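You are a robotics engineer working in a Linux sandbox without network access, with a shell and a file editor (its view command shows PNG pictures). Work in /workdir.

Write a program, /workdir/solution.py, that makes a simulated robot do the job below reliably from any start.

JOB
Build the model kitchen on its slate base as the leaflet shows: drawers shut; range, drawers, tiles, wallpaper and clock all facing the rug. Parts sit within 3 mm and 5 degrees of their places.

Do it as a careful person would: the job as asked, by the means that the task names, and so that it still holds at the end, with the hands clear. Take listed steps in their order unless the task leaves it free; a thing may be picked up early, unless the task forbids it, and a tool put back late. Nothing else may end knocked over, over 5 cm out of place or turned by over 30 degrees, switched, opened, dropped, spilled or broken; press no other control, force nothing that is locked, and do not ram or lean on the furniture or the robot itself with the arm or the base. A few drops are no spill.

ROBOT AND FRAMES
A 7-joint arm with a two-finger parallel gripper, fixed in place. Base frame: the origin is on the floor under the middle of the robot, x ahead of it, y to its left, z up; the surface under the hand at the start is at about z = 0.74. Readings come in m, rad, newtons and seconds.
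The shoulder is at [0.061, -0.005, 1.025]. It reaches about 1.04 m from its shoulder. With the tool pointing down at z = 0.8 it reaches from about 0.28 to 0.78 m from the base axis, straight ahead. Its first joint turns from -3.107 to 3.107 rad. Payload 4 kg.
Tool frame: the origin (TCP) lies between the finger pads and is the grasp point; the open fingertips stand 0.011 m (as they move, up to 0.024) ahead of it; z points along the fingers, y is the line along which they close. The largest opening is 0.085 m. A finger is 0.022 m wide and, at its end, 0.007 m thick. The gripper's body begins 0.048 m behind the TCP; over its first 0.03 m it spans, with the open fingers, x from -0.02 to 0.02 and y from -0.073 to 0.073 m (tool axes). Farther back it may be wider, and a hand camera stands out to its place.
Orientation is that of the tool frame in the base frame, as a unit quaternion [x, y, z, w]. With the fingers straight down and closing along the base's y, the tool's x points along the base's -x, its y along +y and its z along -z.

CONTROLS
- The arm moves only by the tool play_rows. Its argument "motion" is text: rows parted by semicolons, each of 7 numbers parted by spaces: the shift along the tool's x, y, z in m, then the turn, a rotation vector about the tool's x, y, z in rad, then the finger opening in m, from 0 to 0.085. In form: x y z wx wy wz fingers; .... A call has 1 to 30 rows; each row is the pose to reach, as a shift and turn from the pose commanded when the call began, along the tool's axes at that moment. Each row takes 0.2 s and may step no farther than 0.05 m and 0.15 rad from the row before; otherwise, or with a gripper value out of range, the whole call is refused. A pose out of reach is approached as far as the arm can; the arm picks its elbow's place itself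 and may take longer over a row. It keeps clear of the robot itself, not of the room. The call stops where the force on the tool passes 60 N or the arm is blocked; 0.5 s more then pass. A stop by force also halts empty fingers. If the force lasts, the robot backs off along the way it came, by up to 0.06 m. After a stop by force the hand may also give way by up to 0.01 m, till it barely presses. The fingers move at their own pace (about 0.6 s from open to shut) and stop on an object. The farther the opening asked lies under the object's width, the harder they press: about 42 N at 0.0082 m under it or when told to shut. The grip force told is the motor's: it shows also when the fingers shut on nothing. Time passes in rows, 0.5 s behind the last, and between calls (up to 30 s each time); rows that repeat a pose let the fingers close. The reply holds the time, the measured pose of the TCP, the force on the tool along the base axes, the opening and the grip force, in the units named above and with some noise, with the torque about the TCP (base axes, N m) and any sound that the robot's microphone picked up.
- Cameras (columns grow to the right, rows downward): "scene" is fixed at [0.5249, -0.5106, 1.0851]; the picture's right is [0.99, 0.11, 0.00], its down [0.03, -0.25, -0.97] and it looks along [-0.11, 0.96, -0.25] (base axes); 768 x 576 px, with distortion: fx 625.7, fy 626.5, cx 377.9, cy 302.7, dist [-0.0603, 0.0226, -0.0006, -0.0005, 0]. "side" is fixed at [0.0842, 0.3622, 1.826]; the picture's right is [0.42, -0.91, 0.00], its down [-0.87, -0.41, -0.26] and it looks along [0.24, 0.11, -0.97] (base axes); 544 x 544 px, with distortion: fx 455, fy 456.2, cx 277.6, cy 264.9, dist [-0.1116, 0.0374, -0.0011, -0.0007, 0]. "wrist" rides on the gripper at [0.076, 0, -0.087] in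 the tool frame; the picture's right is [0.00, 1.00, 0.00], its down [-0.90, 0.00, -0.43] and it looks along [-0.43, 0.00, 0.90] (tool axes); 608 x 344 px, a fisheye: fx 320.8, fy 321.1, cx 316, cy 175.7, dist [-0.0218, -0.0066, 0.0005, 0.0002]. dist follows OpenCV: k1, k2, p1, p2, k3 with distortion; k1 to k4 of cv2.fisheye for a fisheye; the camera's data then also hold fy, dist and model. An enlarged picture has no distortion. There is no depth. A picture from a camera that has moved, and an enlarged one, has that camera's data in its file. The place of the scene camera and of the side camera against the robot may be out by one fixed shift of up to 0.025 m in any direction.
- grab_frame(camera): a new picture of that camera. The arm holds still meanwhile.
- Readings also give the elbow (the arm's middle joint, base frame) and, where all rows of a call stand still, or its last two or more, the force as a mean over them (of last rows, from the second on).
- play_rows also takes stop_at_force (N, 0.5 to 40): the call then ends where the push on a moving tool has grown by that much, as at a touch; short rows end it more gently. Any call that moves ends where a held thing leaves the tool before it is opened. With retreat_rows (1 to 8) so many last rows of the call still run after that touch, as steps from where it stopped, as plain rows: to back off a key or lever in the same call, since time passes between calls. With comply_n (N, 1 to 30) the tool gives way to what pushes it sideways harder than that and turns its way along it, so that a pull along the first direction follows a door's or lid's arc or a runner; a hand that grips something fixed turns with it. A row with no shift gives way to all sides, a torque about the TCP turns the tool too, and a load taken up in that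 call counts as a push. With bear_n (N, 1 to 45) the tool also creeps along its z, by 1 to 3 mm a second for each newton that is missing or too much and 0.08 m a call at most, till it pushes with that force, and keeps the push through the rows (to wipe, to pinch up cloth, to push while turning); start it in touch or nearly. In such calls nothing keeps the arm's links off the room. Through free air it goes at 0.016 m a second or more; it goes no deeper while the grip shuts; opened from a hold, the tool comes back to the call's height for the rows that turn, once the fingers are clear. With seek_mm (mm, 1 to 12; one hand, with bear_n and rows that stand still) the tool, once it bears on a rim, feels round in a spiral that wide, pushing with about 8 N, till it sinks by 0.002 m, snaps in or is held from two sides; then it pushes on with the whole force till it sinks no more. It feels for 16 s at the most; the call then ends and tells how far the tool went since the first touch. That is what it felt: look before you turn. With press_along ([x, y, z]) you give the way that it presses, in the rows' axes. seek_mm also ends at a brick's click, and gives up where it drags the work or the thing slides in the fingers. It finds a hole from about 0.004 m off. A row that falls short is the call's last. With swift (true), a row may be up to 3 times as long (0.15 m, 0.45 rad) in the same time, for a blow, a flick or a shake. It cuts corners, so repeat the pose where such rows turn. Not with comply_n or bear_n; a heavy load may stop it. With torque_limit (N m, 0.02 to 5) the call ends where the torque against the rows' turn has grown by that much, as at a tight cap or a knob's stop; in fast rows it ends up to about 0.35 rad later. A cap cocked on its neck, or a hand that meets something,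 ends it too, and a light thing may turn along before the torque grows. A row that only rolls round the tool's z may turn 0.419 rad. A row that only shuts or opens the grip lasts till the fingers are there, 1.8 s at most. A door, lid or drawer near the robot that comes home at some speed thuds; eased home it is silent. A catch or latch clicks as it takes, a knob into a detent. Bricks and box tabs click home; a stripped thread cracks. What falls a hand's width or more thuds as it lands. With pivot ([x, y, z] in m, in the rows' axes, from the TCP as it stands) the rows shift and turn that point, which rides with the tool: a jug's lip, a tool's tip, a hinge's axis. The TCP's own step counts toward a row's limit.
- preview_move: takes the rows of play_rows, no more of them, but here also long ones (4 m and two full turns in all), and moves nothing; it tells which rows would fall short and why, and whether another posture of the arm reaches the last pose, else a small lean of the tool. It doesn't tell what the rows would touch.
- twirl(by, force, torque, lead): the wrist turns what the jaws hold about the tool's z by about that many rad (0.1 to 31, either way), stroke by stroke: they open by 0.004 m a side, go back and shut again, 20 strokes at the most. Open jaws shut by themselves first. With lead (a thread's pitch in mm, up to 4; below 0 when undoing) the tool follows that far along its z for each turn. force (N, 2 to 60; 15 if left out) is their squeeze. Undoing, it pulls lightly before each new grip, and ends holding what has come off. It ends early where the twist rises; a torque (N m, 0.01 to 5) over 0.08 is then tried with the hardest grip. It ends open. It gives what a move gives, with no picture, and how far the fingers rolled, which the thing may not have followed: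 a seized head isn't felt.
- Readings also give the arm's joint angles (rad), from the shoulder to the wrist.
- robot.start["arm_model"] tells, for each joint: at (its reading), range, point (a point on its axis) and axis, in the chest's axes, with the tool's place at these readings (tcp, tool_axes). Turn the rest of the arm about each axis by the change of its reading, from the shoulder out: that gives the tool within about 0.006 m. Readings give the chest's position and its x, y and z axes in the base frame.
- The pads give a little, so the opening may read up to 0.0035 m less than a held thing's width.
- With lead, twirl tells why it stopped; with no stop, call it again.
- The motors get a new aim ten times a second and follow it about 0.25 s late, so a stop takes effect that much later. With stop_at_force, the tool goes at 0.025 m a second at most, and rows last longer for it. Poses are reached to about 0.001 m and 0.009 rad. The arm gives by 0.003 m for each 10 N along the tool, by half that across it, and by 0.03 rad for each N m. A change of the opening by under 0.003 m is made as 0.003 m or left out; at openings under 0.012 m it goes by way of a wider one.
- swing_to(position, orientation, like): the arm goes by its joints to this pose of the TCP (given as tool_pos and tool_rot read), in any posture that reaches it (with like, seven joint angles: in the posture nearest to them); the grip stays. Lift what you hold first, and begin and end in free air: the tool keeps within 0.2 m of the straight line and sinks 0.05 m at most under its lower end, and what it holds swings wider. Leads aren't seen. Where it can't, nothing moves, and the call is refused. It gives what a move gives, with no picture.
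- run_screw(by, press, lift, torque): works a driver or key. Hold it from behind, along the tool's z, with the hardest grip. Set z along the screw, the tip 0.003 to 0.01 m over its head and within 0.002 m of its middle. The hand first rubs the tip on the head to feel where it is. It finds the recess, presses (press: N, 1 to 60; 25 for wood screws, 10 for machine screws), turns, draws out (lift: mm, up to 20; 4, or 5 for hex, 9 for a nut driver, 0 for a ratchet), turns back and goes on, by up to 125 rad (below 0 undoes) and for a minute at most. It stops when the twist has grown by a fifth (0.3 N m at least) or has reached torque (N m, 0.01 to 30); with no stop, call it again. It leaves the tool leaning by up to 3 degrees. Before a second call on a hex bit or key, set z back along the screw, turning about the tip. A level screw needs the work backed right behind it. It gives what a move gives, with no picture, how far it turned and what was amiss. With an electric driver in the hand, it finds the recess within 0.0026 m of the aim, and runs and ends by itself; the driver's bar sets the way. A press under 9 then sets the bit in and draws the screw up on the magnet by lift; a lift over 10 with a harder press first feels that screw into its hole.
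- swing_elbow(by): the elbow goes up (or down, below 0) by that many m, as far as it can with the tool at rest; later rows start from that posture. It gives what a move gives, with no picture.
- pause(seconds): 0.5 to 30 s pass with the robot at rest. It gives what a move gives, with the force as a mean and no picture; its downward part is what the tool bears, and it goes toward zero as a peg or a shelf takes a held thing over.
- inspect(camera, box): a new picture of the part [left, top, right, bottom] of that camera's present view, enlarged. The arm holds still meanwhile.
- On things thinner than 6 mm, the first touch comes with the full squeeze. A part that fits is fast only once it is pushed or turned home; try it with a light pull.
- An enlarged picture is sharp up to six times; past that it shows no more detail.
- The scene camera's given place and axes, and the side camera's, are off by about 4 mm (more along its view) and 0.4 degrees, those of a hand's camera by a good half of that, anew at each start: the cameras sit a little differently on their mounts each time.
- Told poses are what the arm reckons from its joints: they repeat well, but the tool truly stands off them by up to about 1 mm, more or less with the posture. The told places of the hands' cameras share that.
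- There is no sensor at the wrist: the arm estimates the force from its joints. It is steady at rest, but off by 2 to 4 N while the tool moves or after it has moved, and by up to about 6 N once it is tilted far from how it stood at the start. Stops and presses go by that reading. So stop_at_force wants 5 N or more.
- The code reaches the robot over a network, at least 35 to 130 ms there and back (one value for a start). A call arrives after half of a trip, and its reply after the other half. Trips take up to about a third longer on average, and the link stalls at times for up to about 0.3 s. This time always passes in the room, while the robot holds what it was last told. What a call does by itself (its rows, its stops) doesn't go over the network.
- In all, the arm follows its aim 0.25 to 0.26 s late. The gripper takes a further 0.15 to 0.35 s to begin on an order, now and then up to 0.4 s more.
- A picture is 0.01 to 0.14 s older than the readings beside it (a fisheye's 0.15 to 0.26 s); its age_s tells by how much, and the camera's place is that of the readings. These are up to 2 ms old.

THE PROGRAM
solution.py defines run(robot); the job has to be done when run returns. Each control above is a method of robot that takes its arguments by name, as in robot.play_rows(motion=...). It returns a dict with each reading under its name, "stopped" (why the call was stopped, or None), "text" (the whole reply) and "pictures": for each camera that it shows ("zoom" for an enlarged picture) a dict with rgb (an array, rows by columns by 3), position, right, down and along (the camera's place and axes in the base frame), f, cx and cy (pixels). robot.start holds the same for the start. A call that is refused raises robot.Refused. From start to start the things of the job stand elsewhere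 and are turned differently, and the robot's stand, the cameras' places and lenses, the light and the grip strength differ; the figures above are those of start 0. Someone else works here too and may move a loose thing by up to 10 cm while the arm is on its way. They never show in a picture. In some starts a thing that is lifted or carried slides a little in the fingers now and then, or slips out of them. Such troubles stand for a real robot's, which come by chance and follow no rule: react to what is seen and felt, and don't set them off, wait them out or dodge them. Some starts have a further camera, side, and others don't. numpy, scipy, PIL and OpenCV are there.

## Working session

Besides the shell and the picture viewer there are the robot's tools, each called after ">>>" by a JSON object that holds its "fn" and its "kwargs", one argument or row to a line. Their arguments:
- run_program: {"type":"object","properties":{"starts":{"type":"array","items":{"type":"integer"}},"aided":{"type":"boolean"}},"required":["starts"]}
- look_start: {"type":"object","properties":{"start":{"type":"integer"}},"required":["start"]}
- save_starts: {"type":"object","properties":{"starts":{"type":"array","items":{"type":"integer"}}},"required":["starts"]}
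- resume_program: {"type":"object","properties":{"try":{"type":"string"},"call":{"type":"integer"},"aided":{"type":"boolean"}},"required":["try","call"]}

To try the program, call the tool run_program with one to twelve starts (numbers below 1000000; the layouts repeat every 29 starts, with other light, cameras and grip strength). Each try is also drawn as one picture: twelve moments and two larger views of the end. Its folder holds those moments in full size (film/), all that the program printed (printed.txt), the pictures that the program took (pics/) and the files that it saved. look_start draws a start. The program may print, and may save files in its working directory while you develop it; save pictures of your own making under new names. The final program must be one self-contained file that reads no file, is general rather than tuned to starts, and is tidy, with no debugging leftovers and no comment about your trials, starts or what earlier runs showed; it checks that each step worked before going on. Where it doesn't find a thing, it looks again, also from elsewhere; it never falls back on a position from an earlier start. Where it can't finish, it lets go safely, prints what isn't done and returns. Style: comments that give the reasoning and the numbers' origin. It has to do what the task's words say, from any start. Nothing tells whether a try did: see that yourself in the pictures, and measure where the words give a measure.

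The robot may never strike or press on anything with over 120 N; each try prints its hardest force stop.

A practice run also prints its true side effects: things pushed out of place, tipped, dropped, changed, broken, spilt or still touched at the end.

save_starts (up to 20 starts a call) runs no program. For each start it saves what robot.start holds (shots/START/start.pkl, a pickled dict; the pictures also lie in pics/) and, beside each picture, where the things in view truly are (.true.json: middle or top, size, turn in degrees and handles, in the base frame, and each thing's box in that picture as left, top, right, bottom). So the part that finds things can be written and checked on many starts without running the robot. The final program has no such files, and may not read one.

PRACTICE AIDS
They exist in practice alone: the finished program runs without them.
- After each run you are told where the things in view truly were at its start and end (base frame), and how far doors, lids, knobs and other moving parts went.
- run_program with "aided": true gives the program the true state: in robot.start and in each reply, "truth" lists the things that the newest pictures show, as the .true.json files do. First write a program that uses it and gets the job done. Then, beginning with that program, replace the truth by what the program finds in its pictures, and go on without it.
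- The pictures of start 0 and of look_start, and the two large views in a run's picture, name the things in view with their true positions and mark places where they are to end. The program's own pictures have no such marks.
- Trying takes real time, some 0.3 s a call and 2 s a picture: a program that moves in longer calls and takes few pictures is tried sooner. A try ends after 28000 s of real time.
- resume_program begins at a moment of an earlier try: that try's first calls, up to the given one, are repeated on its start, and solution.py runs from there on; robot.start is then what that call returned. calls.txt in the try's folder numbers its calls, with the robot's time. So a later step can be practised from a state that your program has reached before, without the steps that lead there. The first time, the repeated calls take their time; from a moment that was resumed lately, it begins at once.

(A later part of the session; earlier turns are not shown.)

```bash
cd /workdir && cat src/g_scout.py src/h_grasp.py
```

```text
# ---------------------------------------------------------------- moving about and taking stock

TALLEST = 1.015  # the leaflet's top is at 1.004
OVER_PARTS = TABLE + 0.09  # no loose part is higher than 77 mm
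OVER_SMALL_PARTS = TABLE + 0.043  # the plant and the clock are 35 mm high
SURE, LIKELY, POSSIBLE = 0.66, 0.5, 0.33  # grades: parts get 0.55 to 0.9, bare table and shadows under 0.45


def around(X, half, count=3):
    """A level square of points."""
    steps = np.linspace(-half, half, count)
    return X + np.array([(x, y, 0) for x in steps for y in steps])


class Scout:
    """Moves the hand through the free room, and finds out with its camera what stands where."""

    def __init__(self, robot):
        self.robot, self.arm, self.world = robot, Arm(robot), World()
        self.floor = TALLEST  # the hand stays above this between tasks
        self.held, self.hold = None, None  # the thing in the fingers and its pose in the tool frame
        self.base, self.table_tones = None, None

    def load(self):
        openings = [self.arm.opening] if self.held or abs(self.arm.opening - self.arm.grip) < 3 * MM else [self.arm.opening, self.arm.grip]
        return [(hand(opening), np.eye(4)) for opening in openings] + ([(self.held.shape, self.hold)] if self.held else [])

    def move(self, poses, **options):
        if not self.arm.follow(poses, **options):
            log("STOP", self.arm.reply["joint angles"], joints(poses[-1]), polar(poses[-1]), apart(poses[-1], self.arm.tool))  # DEV
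            raise Trouble(f"the arm stopped ({self.arm.stop})")

    def go(self, goal, floor=OVER_SMALL_PARTS):
        """Takes the hand to that pose through free room; what it holds stays as low as `floor` where it can."""
        if np.abs(self.arm.reply["joint angles"][2]) > 1 or min(self.arm.reply["joint angles"][k] for k in (1, 3, 5)) < 0:
            log("UNFOLD", self.arm.reply["joint angles"])  # DEV
            self.unfold(polar(self.arm.aim)[0])
        way = self.held and self.world.low_route(self.arm.aim, goal, self.load(), floor)
        log("  low way", way and (len(way), round(max(T[2, 3] for T in way) - goal[2, 3], 3))) if self.held else None  # DEV
        way = way or sum(self.world.route(self.arm.aim, goal, self.load(), self.floor), [])
        for stretch in np.array_split(way, 1 + len(way) // 9):
            self.move(stretch)
            # The arm lets its elbow drift sideways, which would cost reach.
            if abs(self.arm.reply["joint angles"][2]) > 0.35:
                before = self.arm.reply["joint angles"][2]  # DEV
                self.arm.note(self.robot.swing_elbow(by=0.2))
                log("  elbow", before, self.arm.reply["joint angles"]) if abs(before) > 0.7 or abs(self.arm.reply["joint angles"][2]) > 0.3 else None  # DEV

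    def look(self, points, far, towards=EZ, half=1.0, but=()):
        self.go(self.world.viewpoint(points, far, towards, self.arm.aim, self.floor, but))
        return self.arm.picture(points.mean(0), half)

    def looks(self, wishes):
        """Takes those of the looks that the arm can get to."""
        views = []
        for wish in wishes:
            try:
                views.append(self.look(*wish))
            except Trouble as trouble:
                log("look skipped:", trouble)  # DEV
                continue
        return views

    def unfold(self, bearing):
        """Lifts the hand and brings the arm into the posture that joints() plans with."""
        self.arm.follow([moved(self.arm.aim, EZ * max(1.1 - self.arm.aim[2, 3], 0))])
        T = from_polar([bearing, 0.48, 1.1, 0, -0.3, 0])
        self.arm.note(self.robot.swing_to(position=T[:3, 3].tolist(), like=joints(T).tolist(),
                                          orientation=Rotation.from_matrix(T[:3, :3]).as_quat().tolist()))
        self.arm.aim = T

    def find_base(self):
        """Looks for the base where the fixed camera is aimed, then ever farther to both sides."""
        scene = self.robot.start["pictures"]["scene"]
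        bearing = polar(pose(scene["position"] + scene["along"] * (TABLE - scene["position"][2]) / scene["along"][2]))[0]
        self.world.things.append(Thing(Kind("scene camera", Shape([box(-80, 80, -80, 80, -350, 80)], step=20)), pose(scene["position"])))
        self.unfold(bearing)
        for offset in (0, 1.1, -1.1):
            middle = np.clip(bearing + offset, -2.4, 2.4)
            spots = [from_polar([middle + aside, 0.53, TABLE, 0, 0, 0]) for aside in (-0.45, 0, 0.45)]
            views = self.looks((around(T[:3, 3], 0.1), 0.4, EZ + 0.3 * T[:3, 0]) for T in spots)
            chart = Chart(views, flat(*SHOULDER, middle) @ flat(0.15, -0.6, 0), (0.7, 1.2), cell=2.5 * MM)
            for _, place in chart.candidates(BASE.shape, BASE.upright, 2 * np.pi, 0)[:2]:
                # The camera's mount is not known yet, so one view is fitted on its own, in all six ways.
                poses = [place @ spin(EZ * way) @ BASE.upright for way in (0, np.pi)]
                view = best_views(BASE.shape, poses[0], views, (), 1)
                T, share, _ = max((refine(BASE.shape, T, view, (6, 5, 4, 3, 2, 1.5, 1.5), (0.01,) * 3 + (0.02, 0.02, 0.05)) for T in poses),
                                  key=lambda fit: fit.share)
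                if share > 0.5:
                    return flat(*T[:2, 3], TABLE + BASE_HEIGHT, yaw_of(T)), views
        raise Trouble("the base was not found")

    def calibrate(self, B, views, gazes):
        """Adds views of the base from all sides, and works out from them where the camera truly sits on the hand."""
        for far, lean, side, roll in gazes:
            R = from_polar([polar(B)[0], 0, 0, side, -lean, roll])[:3, :3]
            T = pose(B[:3, 3] - R @ (CAMERA[:3, 3] + far * SIGHT), R)
            T = moved(T, EZ * max(self.floor + 0.015 - T[2, 3], 0))
            if joints(T) is not None and self.world.clearance([(hand(WIDE_OPEN), T)], 0.02) > CRUISE_MARGIN:
                self.go(T)
                views.append(self.arm.picture(B[:3, 3], 0.16))
        self.arm.mount[:], B, agreed = calibrate(BASE.shape, B, views)
        log("calibrated", agreed, self.arm.mount[:3, 3] / MM, turn_of(self.arm.mount) / DEG, B[:3, 3] / MM, yaw_of(B) / DEG)  # DEV
        if agreed < 4:
            raise Trouble("the views of the base do not agree")
        return B

    def fence(self, name, inward, offset):
        self.world.fences[name] = self.base.T[:3, :3] @ inward, apply(self.base.T, -np.multiply(inward, offset))

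    def take_stock(self):
        """Finds the tall things from high up, looks behind them, and then finds the loose parts."""
        B, views = self.find_base()
        self.base = self.world.add(BASE, self.calibrate(B, views, [(0.35, 0, 0, roll) for roll in (1.3, 2.6, -1.3, -2.6)]))
        B = pose((*self.base.T[:2, 3], TABLE), self.base.T[:3, :3])
        # The kit lies within half a metre of the base; the room beyond that is never looked at.
        self.fence("left", EX, 0.59)
        self.fence("right", -EX, 0.59)
        self.fence("back", -EY, 0.3)
        area = B @ flat(-0.6, -0.21, 0), (1.14, 0.62)
        row = (-0.45, -0.27, -0.09, 0.09, 0.27, 0.43)
        spots = [(x, -0.04, 0) for x in row] + [(x, 0.2, 0) for x in row[::-1]] + [(x, 0.22, 0.1) for x in (-0.3, -0.05, 0.25)]
        views += self.looks((around(apply(B, spot), 0.08), 0.36, EZ - 8 * spot[2] * B[:3, 1]) for spot in spots)
        chart = Chart(views, *area, self.world.bodies(), 2 * MM)
        self.table_tones = np.median(chart.tones[chart.seen], 0)
        for kind in (FULL_RACK, LEAFLET):
            found = sightings(kind, chart, self.table_tones, self.world.bodies(), 6, facing=SHOULDER)
            log(kind.name, [(round(g, 2), apply(inv(B), T[:3, 3])[:2] / MM) for g, T in found])  # DEV
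            if not found or found[0][0] < POSSIBLE:
                raise Trouble(f"the {kind.name} was not found")
            if kind is FULL_RACK:
                for part, T in {RACK: np.eye(4), **IN_RACK}.items():
                    self.world.add(part, found[0][1] @ T)
            else:  # its foot stands on the table, so the room's wall is no nearer than that
                self.fence("back", -EY, apply(inv(B) @ self.world.add(kind, found[0][1]).T, kind.shape.corners)[:, 1].max())
        self.floor = OVER_PARTS
        # Only views from another distance tell a shift of the camera from a tilt.
        self.base.T = self.calibrate(self.base.T, views, [(0.19, 0, 0, roll) for roll in (0, 1.4, 2.8, -1.4, -2.8)])
        views += self.look_behind(views, apply(B, [(x, y, 0.01) for x in np.arange(-0.48, 0.43, 0.02) for y in np.arange(-0.16, 0.39, 0.02)]))
        self.arm.tag = "examine"  # DEV
        self.find(STOCK, Chart(views, *area, self.world.bodies()))
        for _ in range(2):
            if all(self.missing(kind) <= 0 for kind in STOCK if kind not in (NUT, HINGE)):
                break
            self.comb(STOCK, B @ flat(-0.52, -0.19, 0), (0.96, 0.58))
        # What things stand on is table, and a table is convex.
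        feet = np.vstack([apply(T, shape.corners) for shape, T in self.world.bodies()])
        self.world.table = ConvexHull(feet[feet[:, 2] < TABLE + 0.01, :2]).equations

    def look_behind(self, views, points):
        """Further views of those points that fewer than two views show."""
        bodies, more = self.world.bodies(), []
        points = np.array([X for X in points if not overlaps(VASE.shape, pose(X), bodies)])
        shown = sum(view.shows(points, bodies, 20) & (np.linalg.norm(points - view.eye, axis=1) < 0.55) for view in views)
        for _ in range(6):
            missed = points[shown < 2]
            near = np.linalg.norm(missed[:, None] - missed, axis=2) < 0.09
            if not len(missed) or near.sum(1).max() < 6:
                break
            patch = missed[near[near.sum(1).argmax()]]
            aside = unit(self.world.random.normal(size=3))
            for view in self.looks([(patch, 0.28, EZ + 0.3 * aside)]):
                more.append(view)
                shown = shown + view.shows(points, bodies, 20)
            shown = shown + 0.5 * (np.linalg.norm(points - patch.mean(0), axis=1) < 0.09)  # gives up on what stays hidden
        return more

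    def comb(self, kinds, corner, size, fallen=False):
        """Searches an area with fresh views from close by, each from a side of its own."""
        xs, ys = (np.linspace(0, s, 2 * int(np.ceil(s / 0.17)) + 1)[1::2] for s in size)
        spots = [apply(corner, (x, y, 0.01)) for k, y in enumerate(ys) for x in xs[::1 - 2 * (k % 2)]]
        spots = [X for X in spots if not overlaps(VASE.shape, pose(X), [thing.body for thing in self.world.all(LEAFLET)])]
        spots *= 3 if len(spots) == 1 else 1
        sides = [turn(EZ * a) @ EX for a in self.world.random.uniform(0, 7) + 2.2 * np.arange(len(spots))]
        views = self.looks((around(X, 0.07), 0.26, EZ + 0.3 * side) for X, side in zip(spots, sides))
        self.find(kinds, Chart(views, corner @ flat(-0.03, -0.03, 0), np.add(size, 0.06), self.world.bodies(), 1.2 * MM), fallen)

    def recover_from(self, kind, X, fallen):
        """Finds a part again that was last known to be at X: round there, farther off, then all over the table."""
        B, wanted = pose((*self.base.T[:2, 3], TABLE), self.base.T[:3, :3]), self.missing(kind) - 1
        areas = [(pose((X[0] - half, X[1] - half, TABLE)), (2 * half, 2 * half)) for half in (0.08, 0.16)[1 - fallen:]]
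        for corner, size in areas + [(B @ flat(-0.52, -0.19, 0), (0.96, 0.58))]:
            self.comb([kind], corner, size, fallen)
            if self.missing(kind) <= wanted:
                return

    def candidates(self, kind, chart, count, fallen):
        """Graded poses of that kind of thing; what has fallen may lie on any side, and on the base too."""
        bodies = self.world.bodies()
        rests = [moved(rest, EZ * z) for z in (0, BASE_HEIGHT) for rest in kind.rests] if fallen else [kind.upright]
        return sorted((find for rest in rests for find in sightings(kind, chart, self.table_tones, bodies, count, rest)), key=lambda find: -find[0])

    def missing(self, kind):
        return STOCK[kind] - len(self.world.all(kind))

    def find(self, kinds, chart, fallen=False):
        """Adds what is missing of these kinds to the world, after a closer look where there is doubt."""
        for kind in kinds:
            if self.missing(kind) <= 0:
                continue
            for grade, T in self.candidates(kind, chart, 2 if fallen else self.missing(kind) + 4, fallen)[:self.missing(kind) + 4]:
                if self.missing(kind) <= 0 or grade < POSSIBLE or overlaps(kind.shape, T, self.world.bodies()):
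                    continue
                seen, first = kind, grade  # DEV
                seen = kind
                if kind in (NUT, HINGE):
                    if grade < 0.45:
                        continue
                elif grade < SURE or kind is LID or fallen:
                    grade, seen, T = self.examine(kind, T, fallen)
                log(f"{kind.name} {first:.2f} -> {seen.name} {grade:.2f}", apply(inv(self.base.T), T[:3, 3])[:2] / MM)  # DEV
                if grade > LIKELY or seen in (NUT, HINGE) and grade > 0.4:
                    self.world.add(seen, T)

    def examine(self, kind, T, fallen):
        """Looks at a doubtful find from close by; returns the grade, kind and pose that suit it best."""
        X, radius, bodies = apply(T, kind.shape.middle), kind.shape.radius, self.world.bodies()
        across = np.cross(EZ, unit(X - SHOULDER))
        views = self.looks((around(X, radius / 2), 0.2 + radius, EZ + side * across, radius + 0.04) for side in (-0.3, 0.3))
        chart = Chart(views, pose(X - radius - 0.025), (2 * radius + 0.05,) * 2, bodies, MM)
        rivals = [rival for rival in STOCK if self.missing(rival) > 0 and 0.6 < rival.shape.radius / radius < 1.6]
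        found = [(grade, rival, U) for rival in rivals for grade, U in self.candidates(rival, chart, 2, fallen)]
        log("  rivals", [(r.name, round(g, 2), U[2, :] * [1, 1, 1, 1000]) for g, r, U in sorted(found, key=lambda find: -find[0])[:3]])  # DEV
        grade, kind, T = max(found, key=lambda find: find[0], default=(0, kind, T))
        # Lying on another side it may have much the same outline; the finer edges within it decide.
        poses = [U for g, rival, U in found if rival is kind and g > grade - 0.15 and fallen]
        fits = [refine(kind.shape, U, views, (2, 1.2, 0.8, 0.6), level_slack(U, 2 * MM, 0.05), bodies) for U in poses]
        log("  sides", [(f.T[2, :3], round(f.share, 2), round(f.evidence / MM)) for f in fits]) if fits else None  # DEV
        return grade, kind, max(fits, key=lambda fit: fit.evidence).T if fits else T


# ---------------------------------------------------------------- choosing a grasp

TIP_CLEARANCE = 1.8 * MM  # over what a part stands on; the tool truly stands up to 1 mm off its told pose
SKEWS = np.arange(-32, 33, 4) * DEG  # for things that the hand reaches only when it leans across the pads
PAD_WIDTH, PAD_LENGTH, PAD_THICKNESS = 22 * MM, 37.5 * MM, 7 * MM


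class Grasp(NamedTuple):
    cost: float
    G: np.ndarray  # the tool's pose in the part's frame
    axis: np.ndarray  # the part's axis that the pads close along
    width: float
    openings: tuple  # to come with, the roomiest first
    skew: float  # of the pads against the faces; the part turns by that once it is free to


def grasps(kind, ups, skews=(0,), pinches=None):
    """Ways to take a part that keep the fingertips off what it stands on; `ups` are the part's axes that point up."""
    found = []
    for number, (axis, block) in enumerate(pinches or PINCHES[kind]):
        lo, hi = block.min(0) * MM, block.max(0) * MM
        middle, width = (lo + hi) / 2, (hi - lo) @ axis
        faces = np.array(list(itertools.product(*(np.linspace(a, b, 2 if k else 5) for a, b, k in zip(lo, hi, axis))))) - middle
        for pitch, skew in itertools.product(np.arange(-180, 180, 7.5) * DEG, skews):
            z = turn(axis * pitch) @ -EZ
            R = np.c_[np.cross(axis, z), axis, z] @ turn(EX * skew)
            lean = max(np.arccos(np.clip(-R[:, 2] @ up, -1, 1)) for up in ups)
            if lean > 61 * DEG:
                continue
            x, y, z = (faces @ R).T
            # A skewed hand dips one fingertip the deeper the wider it opens, so it opens only just enough.
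            openings = tuple(min(w, WIDE_OPEN) for w in (np.ptp(y) + np.array([0.012, 0.006]) if skew else width + np.array([0.02, 0.009])))
            aside = np.arange(-12, 13) * MM
            depth = np.full(len(aside), z.max() + 3 * MM)
            for up in ups:
                ux, uy, uz = up @ R
                room = middle @ up - (kind.shape.corners @ up).min() - TIP_CLEARANCE - PAD_WIDTH / 2 * abs(ux)
                depth = np.minimum(depth, (room + aside * ux - (openings[-1] / 2 + PAD_THICKNESS) * abs(uy)) / -uz)
            inside = np.minimum(PAD_WIDTH / 2 - np.abs(x - aside[:, None]), depth[:, None] - z)
            inside = np.clip(np.minimum(inside, PAD_LENGTH + z - depth[:, None]) / (3 * MM), 0, 1)
            cover = np.minimum(*(inside[:, faces @ axis * side > 0].mean(1) for side in (1, -1)))
            k = np.argmax(cover - 2 * np.abs(aside))
            if cover[k] > 0.15:
                G = pose(middle + R @ [aside[k], 0, depth[k] - fingertip(width)], R)
                cost = 0.6 * lean + 0.5 * (1 - cover[k]) + 0.12 * number + 2 * abs(skew)
                found += [Grasp(cost, G @ spin(EZ * flip), axis, width, openings, -skew if flip else skew) for flip in (0, np.pi)]
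    return sorted(found, key=lambda grasp: grasp.cost)


def alike(kind, T):
    """The poses in which the thing looks just as it does in this one."""
    return [T @ spin(EZ * a) for a in np.linspace(0, 2 * np.pi, (kind.turns or 24) if abs(T[2, 2]) > 0.9 else 1, endpoint=False)]


def strain(T):
    """How near the arm is to its limits there; infinite beyond them."""
    q = joints(T)
    if q is None:
        return np.inf
    return 0.05 * abs(q[6]) + 0.5 * max(abs(q[6]) - 2.6, 0) + 0.5 * max(0.7 - q[3], 0) + max(0.5 - q[5], 0) + max(0.2 - q[1], 0)


class Plan(NamedTuple):
    cost: float
    grasp: Grasp
    source: np.ndarray  # the part's pose, turned to suit the grasp if it looks the same that way
    target: np.ndarray
    opening: float  # at the source
    release: float  # opening at the target


def easiest(world, thing, poses, grasp, openings, way):
    """Among these poses of the thing, the one where the grasp is easiest to make; `way` lists shifts that the hand comes by."""
    best = np.inf, None, None
    strains = [max(strain(moved(T @ grasp.G, shift)) for shift in (way[0], way[-1])) for T in poses]
    for k in np.argsort(strains):
        for number, opening in enumerate(openings):
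            if strains[k] + 0.1 * number >= best[0]:
                break
            hands = [(hand(opening), moved(poses[k] @ grasp.G, shift)) for shift in way]
            if lowest(hands) < TABLE + MM or min(gap(*body, thing.shape, poses[k], MM) for body in hands) < MM:
                continue
            room = world.clearance(hands, 10 * MM, [thing])
            cost = strains[k] + 0.1 * number + 0.6 * (1 - room / (10 * MM))
            if room > 1.2 * MM and cost < best[0]:
                best = cost, poses[k], opening
    return best


STRAIGHT_UP = np.outer([0, 0.012, 0.025, 0.04, 0.06, 0.085], EZ)


def feasible(world, thing, T, options):
    """The best few of the grasps that can be made on the thing at that pose."""
    good = (grasp for grasp in options if easiest(world, thing, alike(thing.kind, T), grasp, grasp.openings, STRAIGHT_UP)[1] is not None)
    return list(itertools.islice(good, 12))


def plan_move(world, thing, source, target, options, way=STRAIGHT_UP):
    """The best of the grasps that suits both ends, or None."""
    best = None
    for grasp in options:
        if best and grasp.cost >= best.cost:
            break
        first = easiest(world, thing, alike(thing.kind, source), grasp, grasp.openings, STRAIGHT_UP)
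        if first[1] is None or best and grasp.cost + first[0] >= best.cost:
            continue
        second = easiest(world, thing, alike(thing.kind, target), aligned(grasp), grasp.width + np.array([0.012, 0.006]), way)
        if second[1] is not None and not (best and grasp.cost + first[0] + second[0] >= best.cost):
            best = Plan(grasp.cost + first[0] + second[0], grasp, first[1], second[1], first[2], second[2])
    return best


def aligned(grasp):
    """The grasp as it is once the part has turned flat against the pads."""
    tip = pose(EZ * (fingertip(grasp.width) - 8 * MM))
    return grasp._replace(G=grasp.G @ tip @ spin(EX * -grasp.skew) @ inv(tip), skew=0.0)
```

```bash
cd /workdir && cat src/i_hand.py src/j_build.py
```

```text
# ---------------------------------------------------------------- taking and setting down

SQUEEZE = 9 * MM  # under a part's width; gives the hardest grip
TOUCH = 8.0  # N; the estimate of the force wanders by 4 N while the arm moves
SEEN = 0.5  # share of its edges that must show of a thing; chance gives up to 0.45
CLOSE_FIT = (2.5, 2, 1.5, 1, 0.8, 0.8)


class Lost(Trouble):
    """A thing is not where it was thought to be."""

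    def __init__(self, thing, how, fallen=False):
        super().__init__(f"the {thing.kind.name} {how}")
        self.thing, self.fallen = thing, fallen


def traced(shape, T, view, others):
    """A copy of the shape with just those edges that this picture shows, exactly where it shows them.

    Fitted to a later picture, it tells how the thing has moved free of the model's own errors.
    """
    i, _, normal, offset, weight, _ = view.match(shape, T, 0.8 * MM, others)
    trace = copy.copy(shape)
    trace.p, trace.sharp, trace.planes = shape.p.copy(), np.zeros(len(shape.p), bool), []
    trace.p[i] += (normal * offset[:, None]) @ T[:3, :3]
    trace.sharp[i] = weight > 0.3
    return trace


def pad_slack(hold, shift, twist):
    """Slack (see refine) of a held thing, which can only slide and turn between the pads."""
    axis = np.abs(hold[1, :3])
    return np.r_[shift * np.sqrt(np.maximum(1 - axis ** 2, 0)) + 0.2 * MM * axis, twist * axis + 0.002]


class Handler(Scout):
    """Takes things, carries them and sets them down, checking each step with the wrist camera."""

    def __init__(self, robot):
        super().__init__(robot)
        self.trace = None  # the held thing's edges as they were last seen
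        self.way_back = []  # the poses by which the hand came in among the things

    def picture(self, X, half):
        view = self.arm.picture(X, half)
        if self.held:
            view.blockers.append((self.held.shape, view.tool @ self.hold))
        return view

    def view_of(self, thing, margin=0.012):
        return self.picture(thing.centre, min(thing.shape.radius + margin, 0.12))

    def fit(self, thing, views, T=None, rise=0.7 * MM, reaches=CLOSE_FIT):
        T = thing.T if T is None else T
        spins = thing.kind.turns != ROUND or abs(T[2, 2]) < 0.9
        fit = refine(thing.shape, T, views, reaches, level_slack(T, 3 * MM, 0.06 * spins, rise), self.world.bodies(thing))
        log(f"  fit#{len(SAVED) - 1} {thing.kind.name} {fit.share:.2f} {fit.length / MM:.0f}", (fit.T[:3, 3] - T[:3, 3]) / MM, f"{yaw_of(fit.T @ inv(T)) / DEG:.1f}")  # DEV
        SAVED[-1].setdefault("fits", []).append((thing.kind.name, fit.T))  # DEV
        return fit

    def study(self, thing):
        """Measures a loose thing and its neighbours from two sides, which also tells its front from its back."""
        shape, front = thing.shape, -thing.T[:3, 1] if thing.kind.turns == 1 else np.cross(EZ, unit(thing.centre - SHOULDER))
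        self.arm.tag = "study"  # DEV
        views = self.looks((around(thing.centre, shape.radius / 2), 0.17 + shape.radius, EZ + side * front, shape.radius + 0.04, [thing])
                           for side in (0.6, -0.6))
        poses = [thing.T] + [thing.T @ pose(shape.middle, turn(thing.T[2, :3] * np.pi)) @ pose(-shape.middle)] * (thing.kind.turns == 1)
        fit = max((self.fit(thing, views, T, 0, (4, 3) + CLOSE_FIT) for T in poses), key=lambda fit: fit.evidence)
        if fit.share < SEEN:
            raise Lost(thing, "has been moved")
        thing.T = fit.T
        for other in self.world.things:
            if other is not thing and other.kind in STOCK and other.place is None and np.linalg.norm(other.centre - thing.centre) < 0.11:
                fit = self.fit(other, views, rise=0)
                if fit.share > 0.65 and fit.length > 5 * other.shape.radius:
                    other.T = fit.T

    def enter(self, T, **options):
        """A straight move in among the things, noted so that it can be undone."""
        self.way_back.append(self.arm.aim)
        self.move([T], **options)

    def back_out(self):
        while self.way_back:
            self.move([self.way_back.pop()], stride=0.02)

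    def reach_for(self, thing, plan):
        """Brings the open fingers round the thing, looking at it again from each step on the way."""
        G, thing.T, views = plan.grasp.G, plan.source, []
        self.arm.tag = "take"  # DEV
        self.arm.grip = plan.opening
        self.go(moved(thing.T @ G, STRAIGHT_UP[-1]))
        above = apply(thing.T, thing.shape.corners)[:, 2].max() + 8 * MM - lowest([(hand(plan.opening), thing.T @ G)])
        for height in (min(above, 0.055), 0, None):
            views.append(self.view_of(thing))
            last = self.fit(thing, views[-1:], rise=0)
            if last.share < SEEN or apart(last.T, thing.T)[0] > 3 * MM:
                raise Lost(thing, "has been moved")
            thing.T = self.fit(thing, views).T
            if height is not None:
                self.enter(moved(thing.T @ G, EZ * height), **({} if height else {"stop_at_force": TOUCH}))

    def take(self, thing, plan):
        grasp = plan.grasp
        self.reach_for(thing, plan)
        self.arm.set_grip(grasp.width - SQUEEZE)
        view = self.view_of(thing)
        log("  gripped", round(self.arm.opening / MM, 1), grasp.width / MM, self.arm.reply["grasp_force"], self.arm.force)  # DEV
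        if abs(self.arm.opening - grasp.width) > 3.5 * MM:
            raise Lost(thing, "is not in the fingers", True)
        if grasp.skew:
            hold = self.seek_hold(thing.shape, view, inv(aligned(grasp).G), (-8, -4, 0, 4), self.world.bodies(thing)).T
        else:  # it still stands on the table, which fixes its height and tilt
            fit = self.fit(thing, [view], rise=0)
            if fit.share < SEEN:
                raise Lost(thing, "has tipped in the fingers", True)
            hold = inv(view.tool) @ fit.T
        self.world.things.remove(thing)
        self.held, self.hold, self.way_back = thing, hold, []
        self.trace = traced(thing.shape, view.tool @ hold, view, self.world.bodies())
        self.move([moved(self.arm.aim, STRAIGHT_UP[-1])])

    def seek_hold(self, shape, view, hold, slides, others):
        """The best fit in the tool frame, after sliding by about one of `slides` (mm) and turning either way."""
        tries = [moved(spin(EY * twist * DEG) @ hold, EZ * slide * MM) for slide in slides for twist in (0, -5, 5, -10, 10)]
        fit = max((refine(shape, view.tool @ T, [view], (2, 1.5, 1, 0.6, 0.4, 0.4), pad_slack(hold, 2 * MM, 0.04), others) for T in tries),
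                  key=lambda fit: fit.share)
        SAVED[-1].setdefault("fits", []).append((self.held.kind.name, fit.T)) if self.held else None  # DEV
        return fit._replace(T=inv(view.tool) @ fit.T)

    def check_hold(self):
        """Notices whether the held thing has slid in the fingers, and by how much."""
        shape, others = self.held.shape, self.world.bodies()
        view = self.arm.picture(apply(self.arm.tool @ self.hold, shape.middle), min(shape.radius + 0.012, 0.12))
        if self.arm.opening < self.arm.grip + 3 * MM:
            raise Trouble(f"the {self.held.kind.name} has slipped out of the fingers")
        still = refine(self.trace, view.tool @ self.hold, [view], (0.4,), pad_slack(self.hold, 0.1 * MM, 0.001), others)
        log(f"  held#{len(SAVED) - 1} {still.share:.2f}")  # DEV
        if still.share < 0.6:
            slid = self.seek_hold(self.trace, view, self.hold, (0, 2.5, 5, 7.5, 10), others)
            if slid.share > still.share + 0.15:
                D = slid.T @ inv(self.hold)  # DEV
                log(f"SLID {slid.share:.2f}", D[:3, 3] / MM, turn_of(D) / DEG)  # DEV
                self.hold = slid.T

    def steer(self, T, **options):
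        """Moves the held thing to that pose, counting from where it is measured to be."""
        now = self.arm.tool @ self.hold
        small = apart(now, T)[1] < 0.008  # the arm would leave out such a turn
        self.enter(moved(self.arm.aim, T[:3, 3] - now[:3, 3]) if small else T @ inv(self.hold), **options)

    def error(self, T):
        """How far the held thing is from that pose."""
        return (self.arm.tool @ self.hold)[:3, 3] - T[:3, 3]

    def lower(self, T):
        """Lowers the held thing to that pose and returns by how much it stays above it."""
        self.steer(moved(T, EZ * -0.5 * MM), pressing=True, stride=0.005)
        self.arm.pause()
        log("  lowered", self.error(T) / MM, self.arm.force)  # DEV
        return self.error(T)[2]

    def release(self, opening):
        thing, self.held = self.held, None
        thing.T = self.arm.tool @ self.hold
        self.world.things.append(thing)
        self.arm.set_grip(opening)

    def withdraw(self, thing, T):
        """Lifts the open hand off the thing, and measures on the way how that has come to rest."""
        views, self.way_back = [], []
        for height in (0.035, 0.05):
            self.move([moved(self.arm.aim, EZ * height)])
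            views.append(self.view_of(thing))
        fit = self.fit(thing, views, T, 2 * MM, (4, 3) + CLOSE_FIT)
        if fit.share < SEEN:
            raise Lost(thing, "did not stay where it was put", True)
        thing.T = fit.T

    def set_down(self, T, opening):
        thing = self.held
        self.arm.tag = "stage"  # DEV
        self.go(moved(T @ inv(self.hold), STRAIGHT_UP[-1]))
        for height in (0.025, 0.006):
            self.check_hold()
            self.steer(moved(T, EZ * height))
        self.lower(T)
        self.release(opening)
        self.withdraw(thing, T)
        thing.T = moved(thing.T, EZ * (T[2, 3] - thing.T[2, 3]))

    def free_spots(self, thing, rest):
        """Places on the table with room for the thing, the roomiest and handiest first; its front faces the robot."""
        found = []
        for x, y in itertools.product(np.arange(-0.4, 0.4, 0.02), np.arange(-0.16, 0.2, 0.02)):
            X = apply(self.base.T, (x, y, -BASE_HEIGHT))
            T = flat(*X, polar(pose(X))[0] - np.pi / 2) @ rest
            if self.world.inland(apply(T, thing.shape.corners)).min() > 0:
                room = self.world.clearance([(thing.shape, T)], 0.04, [thing])
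                if room > 8 * MM:
                    found.append((abs(polar(T)[1] - 0.52) + 0.2 * np.linalg.norm(X - thing.centre) - 10 * room, T))
        spots = []
        for _, T in sorted(found, key=lambda entry: entry[0]):
            if len(spots) < 5 and all(apart(T, other)[0] > 0.05 for other in spots):
                spots.append(T)
        return spots

    def put_aside(self):
        """Sets the held thing down on the table, the right way up."""
        thing, G = self.held, inv(self.hold)
        thing.T = self.arm.tool @ self.hold
        grasp = Grasp(0, G, None, self.arm.opening, (), 0)
        rest = max(thing.kind.rests, key=lambda rest: rest[2, :3] @ thing.T[2, :3] + 0.5 * rest[2, 2])
        for spot in self.free_spots(thing, rest):
            poses = [pose(spot[:3, 3], turn(EZ * yaw) @ spot[:3, :3]) for yaw in np.arange(8) * np.pi / 4]
            poses = [T for T in poses if self.world.clearance([(thing.shape, T)], 0.01) > 5 * MM]
            _, T, opening = easiest(self.world, thing, poses, grasp, grasp.width + np.array([0.012, 0.006]), STRAIGHT_UP)
            if T is not None:
                return self.set_down(T, opening)
        raise Trouble(f"no room to set the {thing.kind.name} down")


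# ---------------------------------------------------------------- the leaflet's steps

class Place(NamedTuple):
    kind: Kind
    T: np.ndarray  # in the base's frame
    on: object  # the number of the place that it rests on; None for the base
    sink: float  # how far pegs or a slot take it in


def leaflet_places():
    places = []

    def add(kind, on, x, y, z, sink):
        places.append(Place(kind, (np.eye(4) if on is None else places[on].T) @ flat(x * MM, y * MM, z * MM), on, sink * MM))
        return len(places) - 1

    carcasses = [add(CARCASS, None, x, PEG_ROW + 2.3, 0, 7) for x in (-97, 97)]
    for carcass, shelf in itertools.product(carcasses, (9.1, 28.6, 48.1)):
        add(DRAWER, carcass, 0, -4, shelf, 43)
    for carcass in carcasses:
        add(WORKTOP, carcass, 0, -2.3, 68.6, 4.4)
    stove = add(RANGE, None, 0, PEG_ROW, 0, 7)
    for kind, x in ((SCONES, -42), (LID, 6.2), (LID, 45.2)):
        add(kind, stove, x, 0.2, 71.5, 5.3)
    tiles = add(TILES, None, 0, TILE_SLOT, -17, 17)
    mantel = add(MANTEL, tiles, 0, 0, 126, 5)
    for kind, x in ((PLANT, -65.5), (VASE, -20), (CLOCK, 61)):
        add(kind, mantel, x, -0.7, 13.6, 6)
    add(WALL, None, 0, WALL_SLOT, -17, 17)
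    return places


PLACES = leaflet_places()
PEG_PLAY = 0.3 * MM  # the holes are 0.5 mm wider than the pegs on each side
DRAWER_PLAY = 1.3 * MM  # between a drawer's sides and the shelf above
PUSHING_TILT, PUSHING_GAP = 30 * DEG, 0.02  # the fingertips lead, and push at two points


class Fitter(Handler):
    """Puts parts on their pegs and drawers into their carcasses."""

    def part_at(self, number):
        return self.base if number is None else next((thing for thing in self.world.things if thing.place == number), None)

    def target(self, place):
        """Where the part is to go: with what it rests on, but using the pegs' play so that errors do not add up."""
        ideal = self.base.T @ place.T
        if place.on is None:
            return ideal
        actual = self.part_at(place.on).T @ inv(PLACES[place.on].T) @ place.T
        return moved(actual, np.clip((ideal - actual)[:3, 3] / 2, -PEG_PLAY, PEG_PLAY) * [1, 1, 0] * (place.kind is not DRAWER))

    def shift(self, thing, T):
        """Notes a new pose of a thing, and of all that is built on it."""
        for number, place in enumerate(PLACES):
            if self.part_at(number) and self.part_at(place.on) is thing:
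                self.shift(self.part_at(number), T @ inv(thing.T) @ self.part_at(number).T)
        thing.T = T

    def plan_for(self, thing, source, place):
        target, ups = self.target(place), [source[2, :3], EZ]
        if place.kind is not DRAWER:
            return plan_move(self.world, thing, source, target, grasps(thing.kind, ups))
        out = -target[:3, 1]
        for depth in (0.029, 0.023):  # the hand lets go of it half way in
            way = np.vstack([np.outer(np.linspace(0, depth + 0.012, 4), out), STRAIGHT_UP[1:] + out * (depth + 0.012)])
            plan = plan_move(self.world, thing, source, moved(target, out * (place.sink - depth)),
                             grasps(DRAWER, ups, pinches=PINCHES[DRAWER][:1]), way)
            if plan:
                return plan
        return None

    def plan_stage(self, thing, place):
        """A move to a free spot that leaves the thing as nearly upright as can be, and handy for the next move."""
        kind, up = thing.kind, thing.T[2, :3]

        def handy(T):
            if T[2, 2] > 0.9:
                return self.plan_for(thing, T, place)
            rests = [rest for rest in kind.rests if rest[2, 2] > T[2, 2] + 0.5]
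            return any(feasible(self.world, thing, T, grasps(kind, [T[2, :3], rest[2, :3]])) for rest in rests)

        for skews in ((0,), SKEWS):
            for rest in [rest for rest in kind.rests if rest[2, 2] > up[2] - 0.3]:
                options = feasible(self.world, thing, thing.T, grasps(kind, [up, rest[2, :3]], skews))
                spots = self.free_spots(thing, rest) if options else []
                for spot, yaw in itertools.product(spots, np.arange(1 if rest is kind.upright else 8) * np.pi / 4):
                    T = pose(spot[:3, 3], turn(EZ * yaw) @ spot[:3, :3])
                    plan = plan_move(self.world, thing, thing.T, T, options)
                    if plan and handy(plan.target):
                        return plan
        return None

    def fetch(self, place):
        """Takes a loose part for that place, with a grasp that suits the place too."""
        loose = [thing for thing in self.world.all(place.kind) if thing.place is None]
        if not loose:
            raise Lost(Thing(place.kind, self.base.T), "has not been found", True)
        plans = [self.plan_for(thing, thing.T, place) for thing in loose]
        thing = loose[np.argmin([plan.cost if plan else 9 + polar(thing.T)[1] for plan, thing in zip(plans, loose)])]
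        self.study(thing)
        for _ in range(4):
            plan = self.plan_for(thing, thing.T, place)
            if plan:
                log("plan", thing.kind.name, round(plan.cost, 2), plan.grasp.G[:3, 3] / MM, plan.grasp.G[:3, 2], plan.opening, plan.release)  # DEV
                self.take(thing, plan)
                return plan
            plan = self.plan_stage(thing, place)
            if not plan:
                break
            log("stage", round(plan.cost, 2), plan.grasp.G[:3, 2], plan.grasp.skew, plan.source[2, :3], plan.target[2, :3])  # DEV
            self.take(thing, plan)
            self.set_down(plan.target, plan.release)
        raise Trouble(f"no way to take the {thing.kind.name}")

    def approach(self, place, seat, shifts):
        """Brings the held part to these shifts from its seat, measuring from each where its support is."""
        support, views = self.part_at(place.on), []
        self.go(moved(self.target(place) @ seat @ inv(self.hold), shifts[0]))
        for k, shift in enumerate(shifts):
            if k:
                self.steer(moved(self.target(place) @ seat, shift))
            self.check_hold()
            X = support.centre if support.shape.radius < 0.06 else self.target(place)[:3, 3]
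            views.append(self.picture(X, min(support.shape.radius + 0.012, 0.1)))
            fit = self.fit(support, views)
            if fit.share < SEEN:
                raise Lost(support, "is not in its place", True)
            self.shift(support, fit.T)

    def seat(self, place, plan):
        thing, seat = self.held, inv(self.target(place)) @ plan.target
        self.arm.tag = "seat"  # DEV
        self.approach(place, seat, [STRAIGHT_UP[-1], EZ * 0.035, EZ * (place.sink + 5 * MM)])
        target = self.target(place) @ seat
        # The arm is soft, so a part that stands on its pegs is pressed with 15 N at most.
        if self.lower(target) > place.sink / 2:
            raise Trouble(f"the {thing.kind.name} missed its pegs")
        self.release(plan.release)
        self.withdraw(thing, target)
        thing.T = thing.T @ inv(seat)

    def slide_in(self, place, plan):
        drawer, carcass, out = self.held, self.part_at(place.on), -self.target(place)[:3, 1]
        depth = place.sink - apart(self.target(place), plan.target)[0]
        mouth = flat(0, -place.sink, DRAWER_PLAY / 2)
        self.arm.tag = "drawer"  # DEV
        self.approach(place, mouth, [out * 0.012 + STRAIGHT_UP[-1], out * 0.012 + EZ * 0.035, out * 0.005])
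        # A carcass tips too easily for the arm to feel it, so the camera watches it after each short step.
        for inside in (0.003, 0.009, depth):
            T = self.target(place) @ mouth @ flat(0, inside, 0)
            self.steer(T, stride=0.004, stop_at_force=TOUCH)
            fit = self.fit(carcass, [self.view_of(carcass)], rise=0)
            log("  inside", round(inside, 3), self.error(T) @ T[:3, :3] / MM, self.arm.force)  # DEV
            if fit.share < SEEN or apart(fit.T, carcass.T)[0] > 1.2 * MM or self.error(T) @ out > 1.5 * MM:
                raise Trouble("the drawer caught on the carcass")
        self.release(plan.release)
        self.way_back = []
        self.move([moved(self.arm.aim, out * 0.025)])
        self.push_shut(drawer, place)

    def push_shut(self, drawer, place):
        carcass, shut = self.part_at(place.on), self.target(place)
        out, z = -shut[:3, 1], turn(EX * PUSHING_TILT) @ -EZ
        R = shut[:3, :3] @ np.c_[np.cross(EX, z), EX, z]
        R = max((R, R @ turn(EZ * np.pi)), key=lambda R: R[:, 1] @ self.arm.aim[:3, 1])
        corner = fingertip(PUSHING_GAP) * R[:, 2] + PAD_WIDTH / 2 * R[:, 0] * np.sign(R[2, 0])
        front = np.array([0, DRAWER.shape.lo[1], DRAWER.shape.middle[2]])
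        self.arm.grip = PUSHING_GAP
        self.move([pose(apply(drawer.T, front) + out * 0.012 - corner, R)])
        if self.fit(drawer, [self.view_of(carcass, 0.03)]).share < SEEN:
            raise Lost(drawer, "has not stayed in the carcass", True)
        # The last 6 mm go by position: the base would slide at 6 N, before a stop could take effect.
        self.enter(pose(apply(shut, front) + out * 0.006 - corner, R), stride=0.005, stop_at_force=TOUCH)
        self.enter(pose(apply(shut, front) - out * 0.3 * MM - corner, R), stride=0.002, pressing=True)
        self.arm.pause()
        log("  pushed", apply(inv(shut), self.arm.tool[:3, 3] + corner) / MM - front / MM, self.arm.force)  # DEV
        drawer.T, views, self.way_back = shut, [], []
        for shift in (out * 0.015, out * 0.015 + EZ * 0.06):
            self.move([moved(self.arm.aim, shift)])
            views.append(self.view_of(carcass))
        self.shift(carcass, self.fit(carcass, views).T)
        drawer.T = self.fit(drawer, views).T
```

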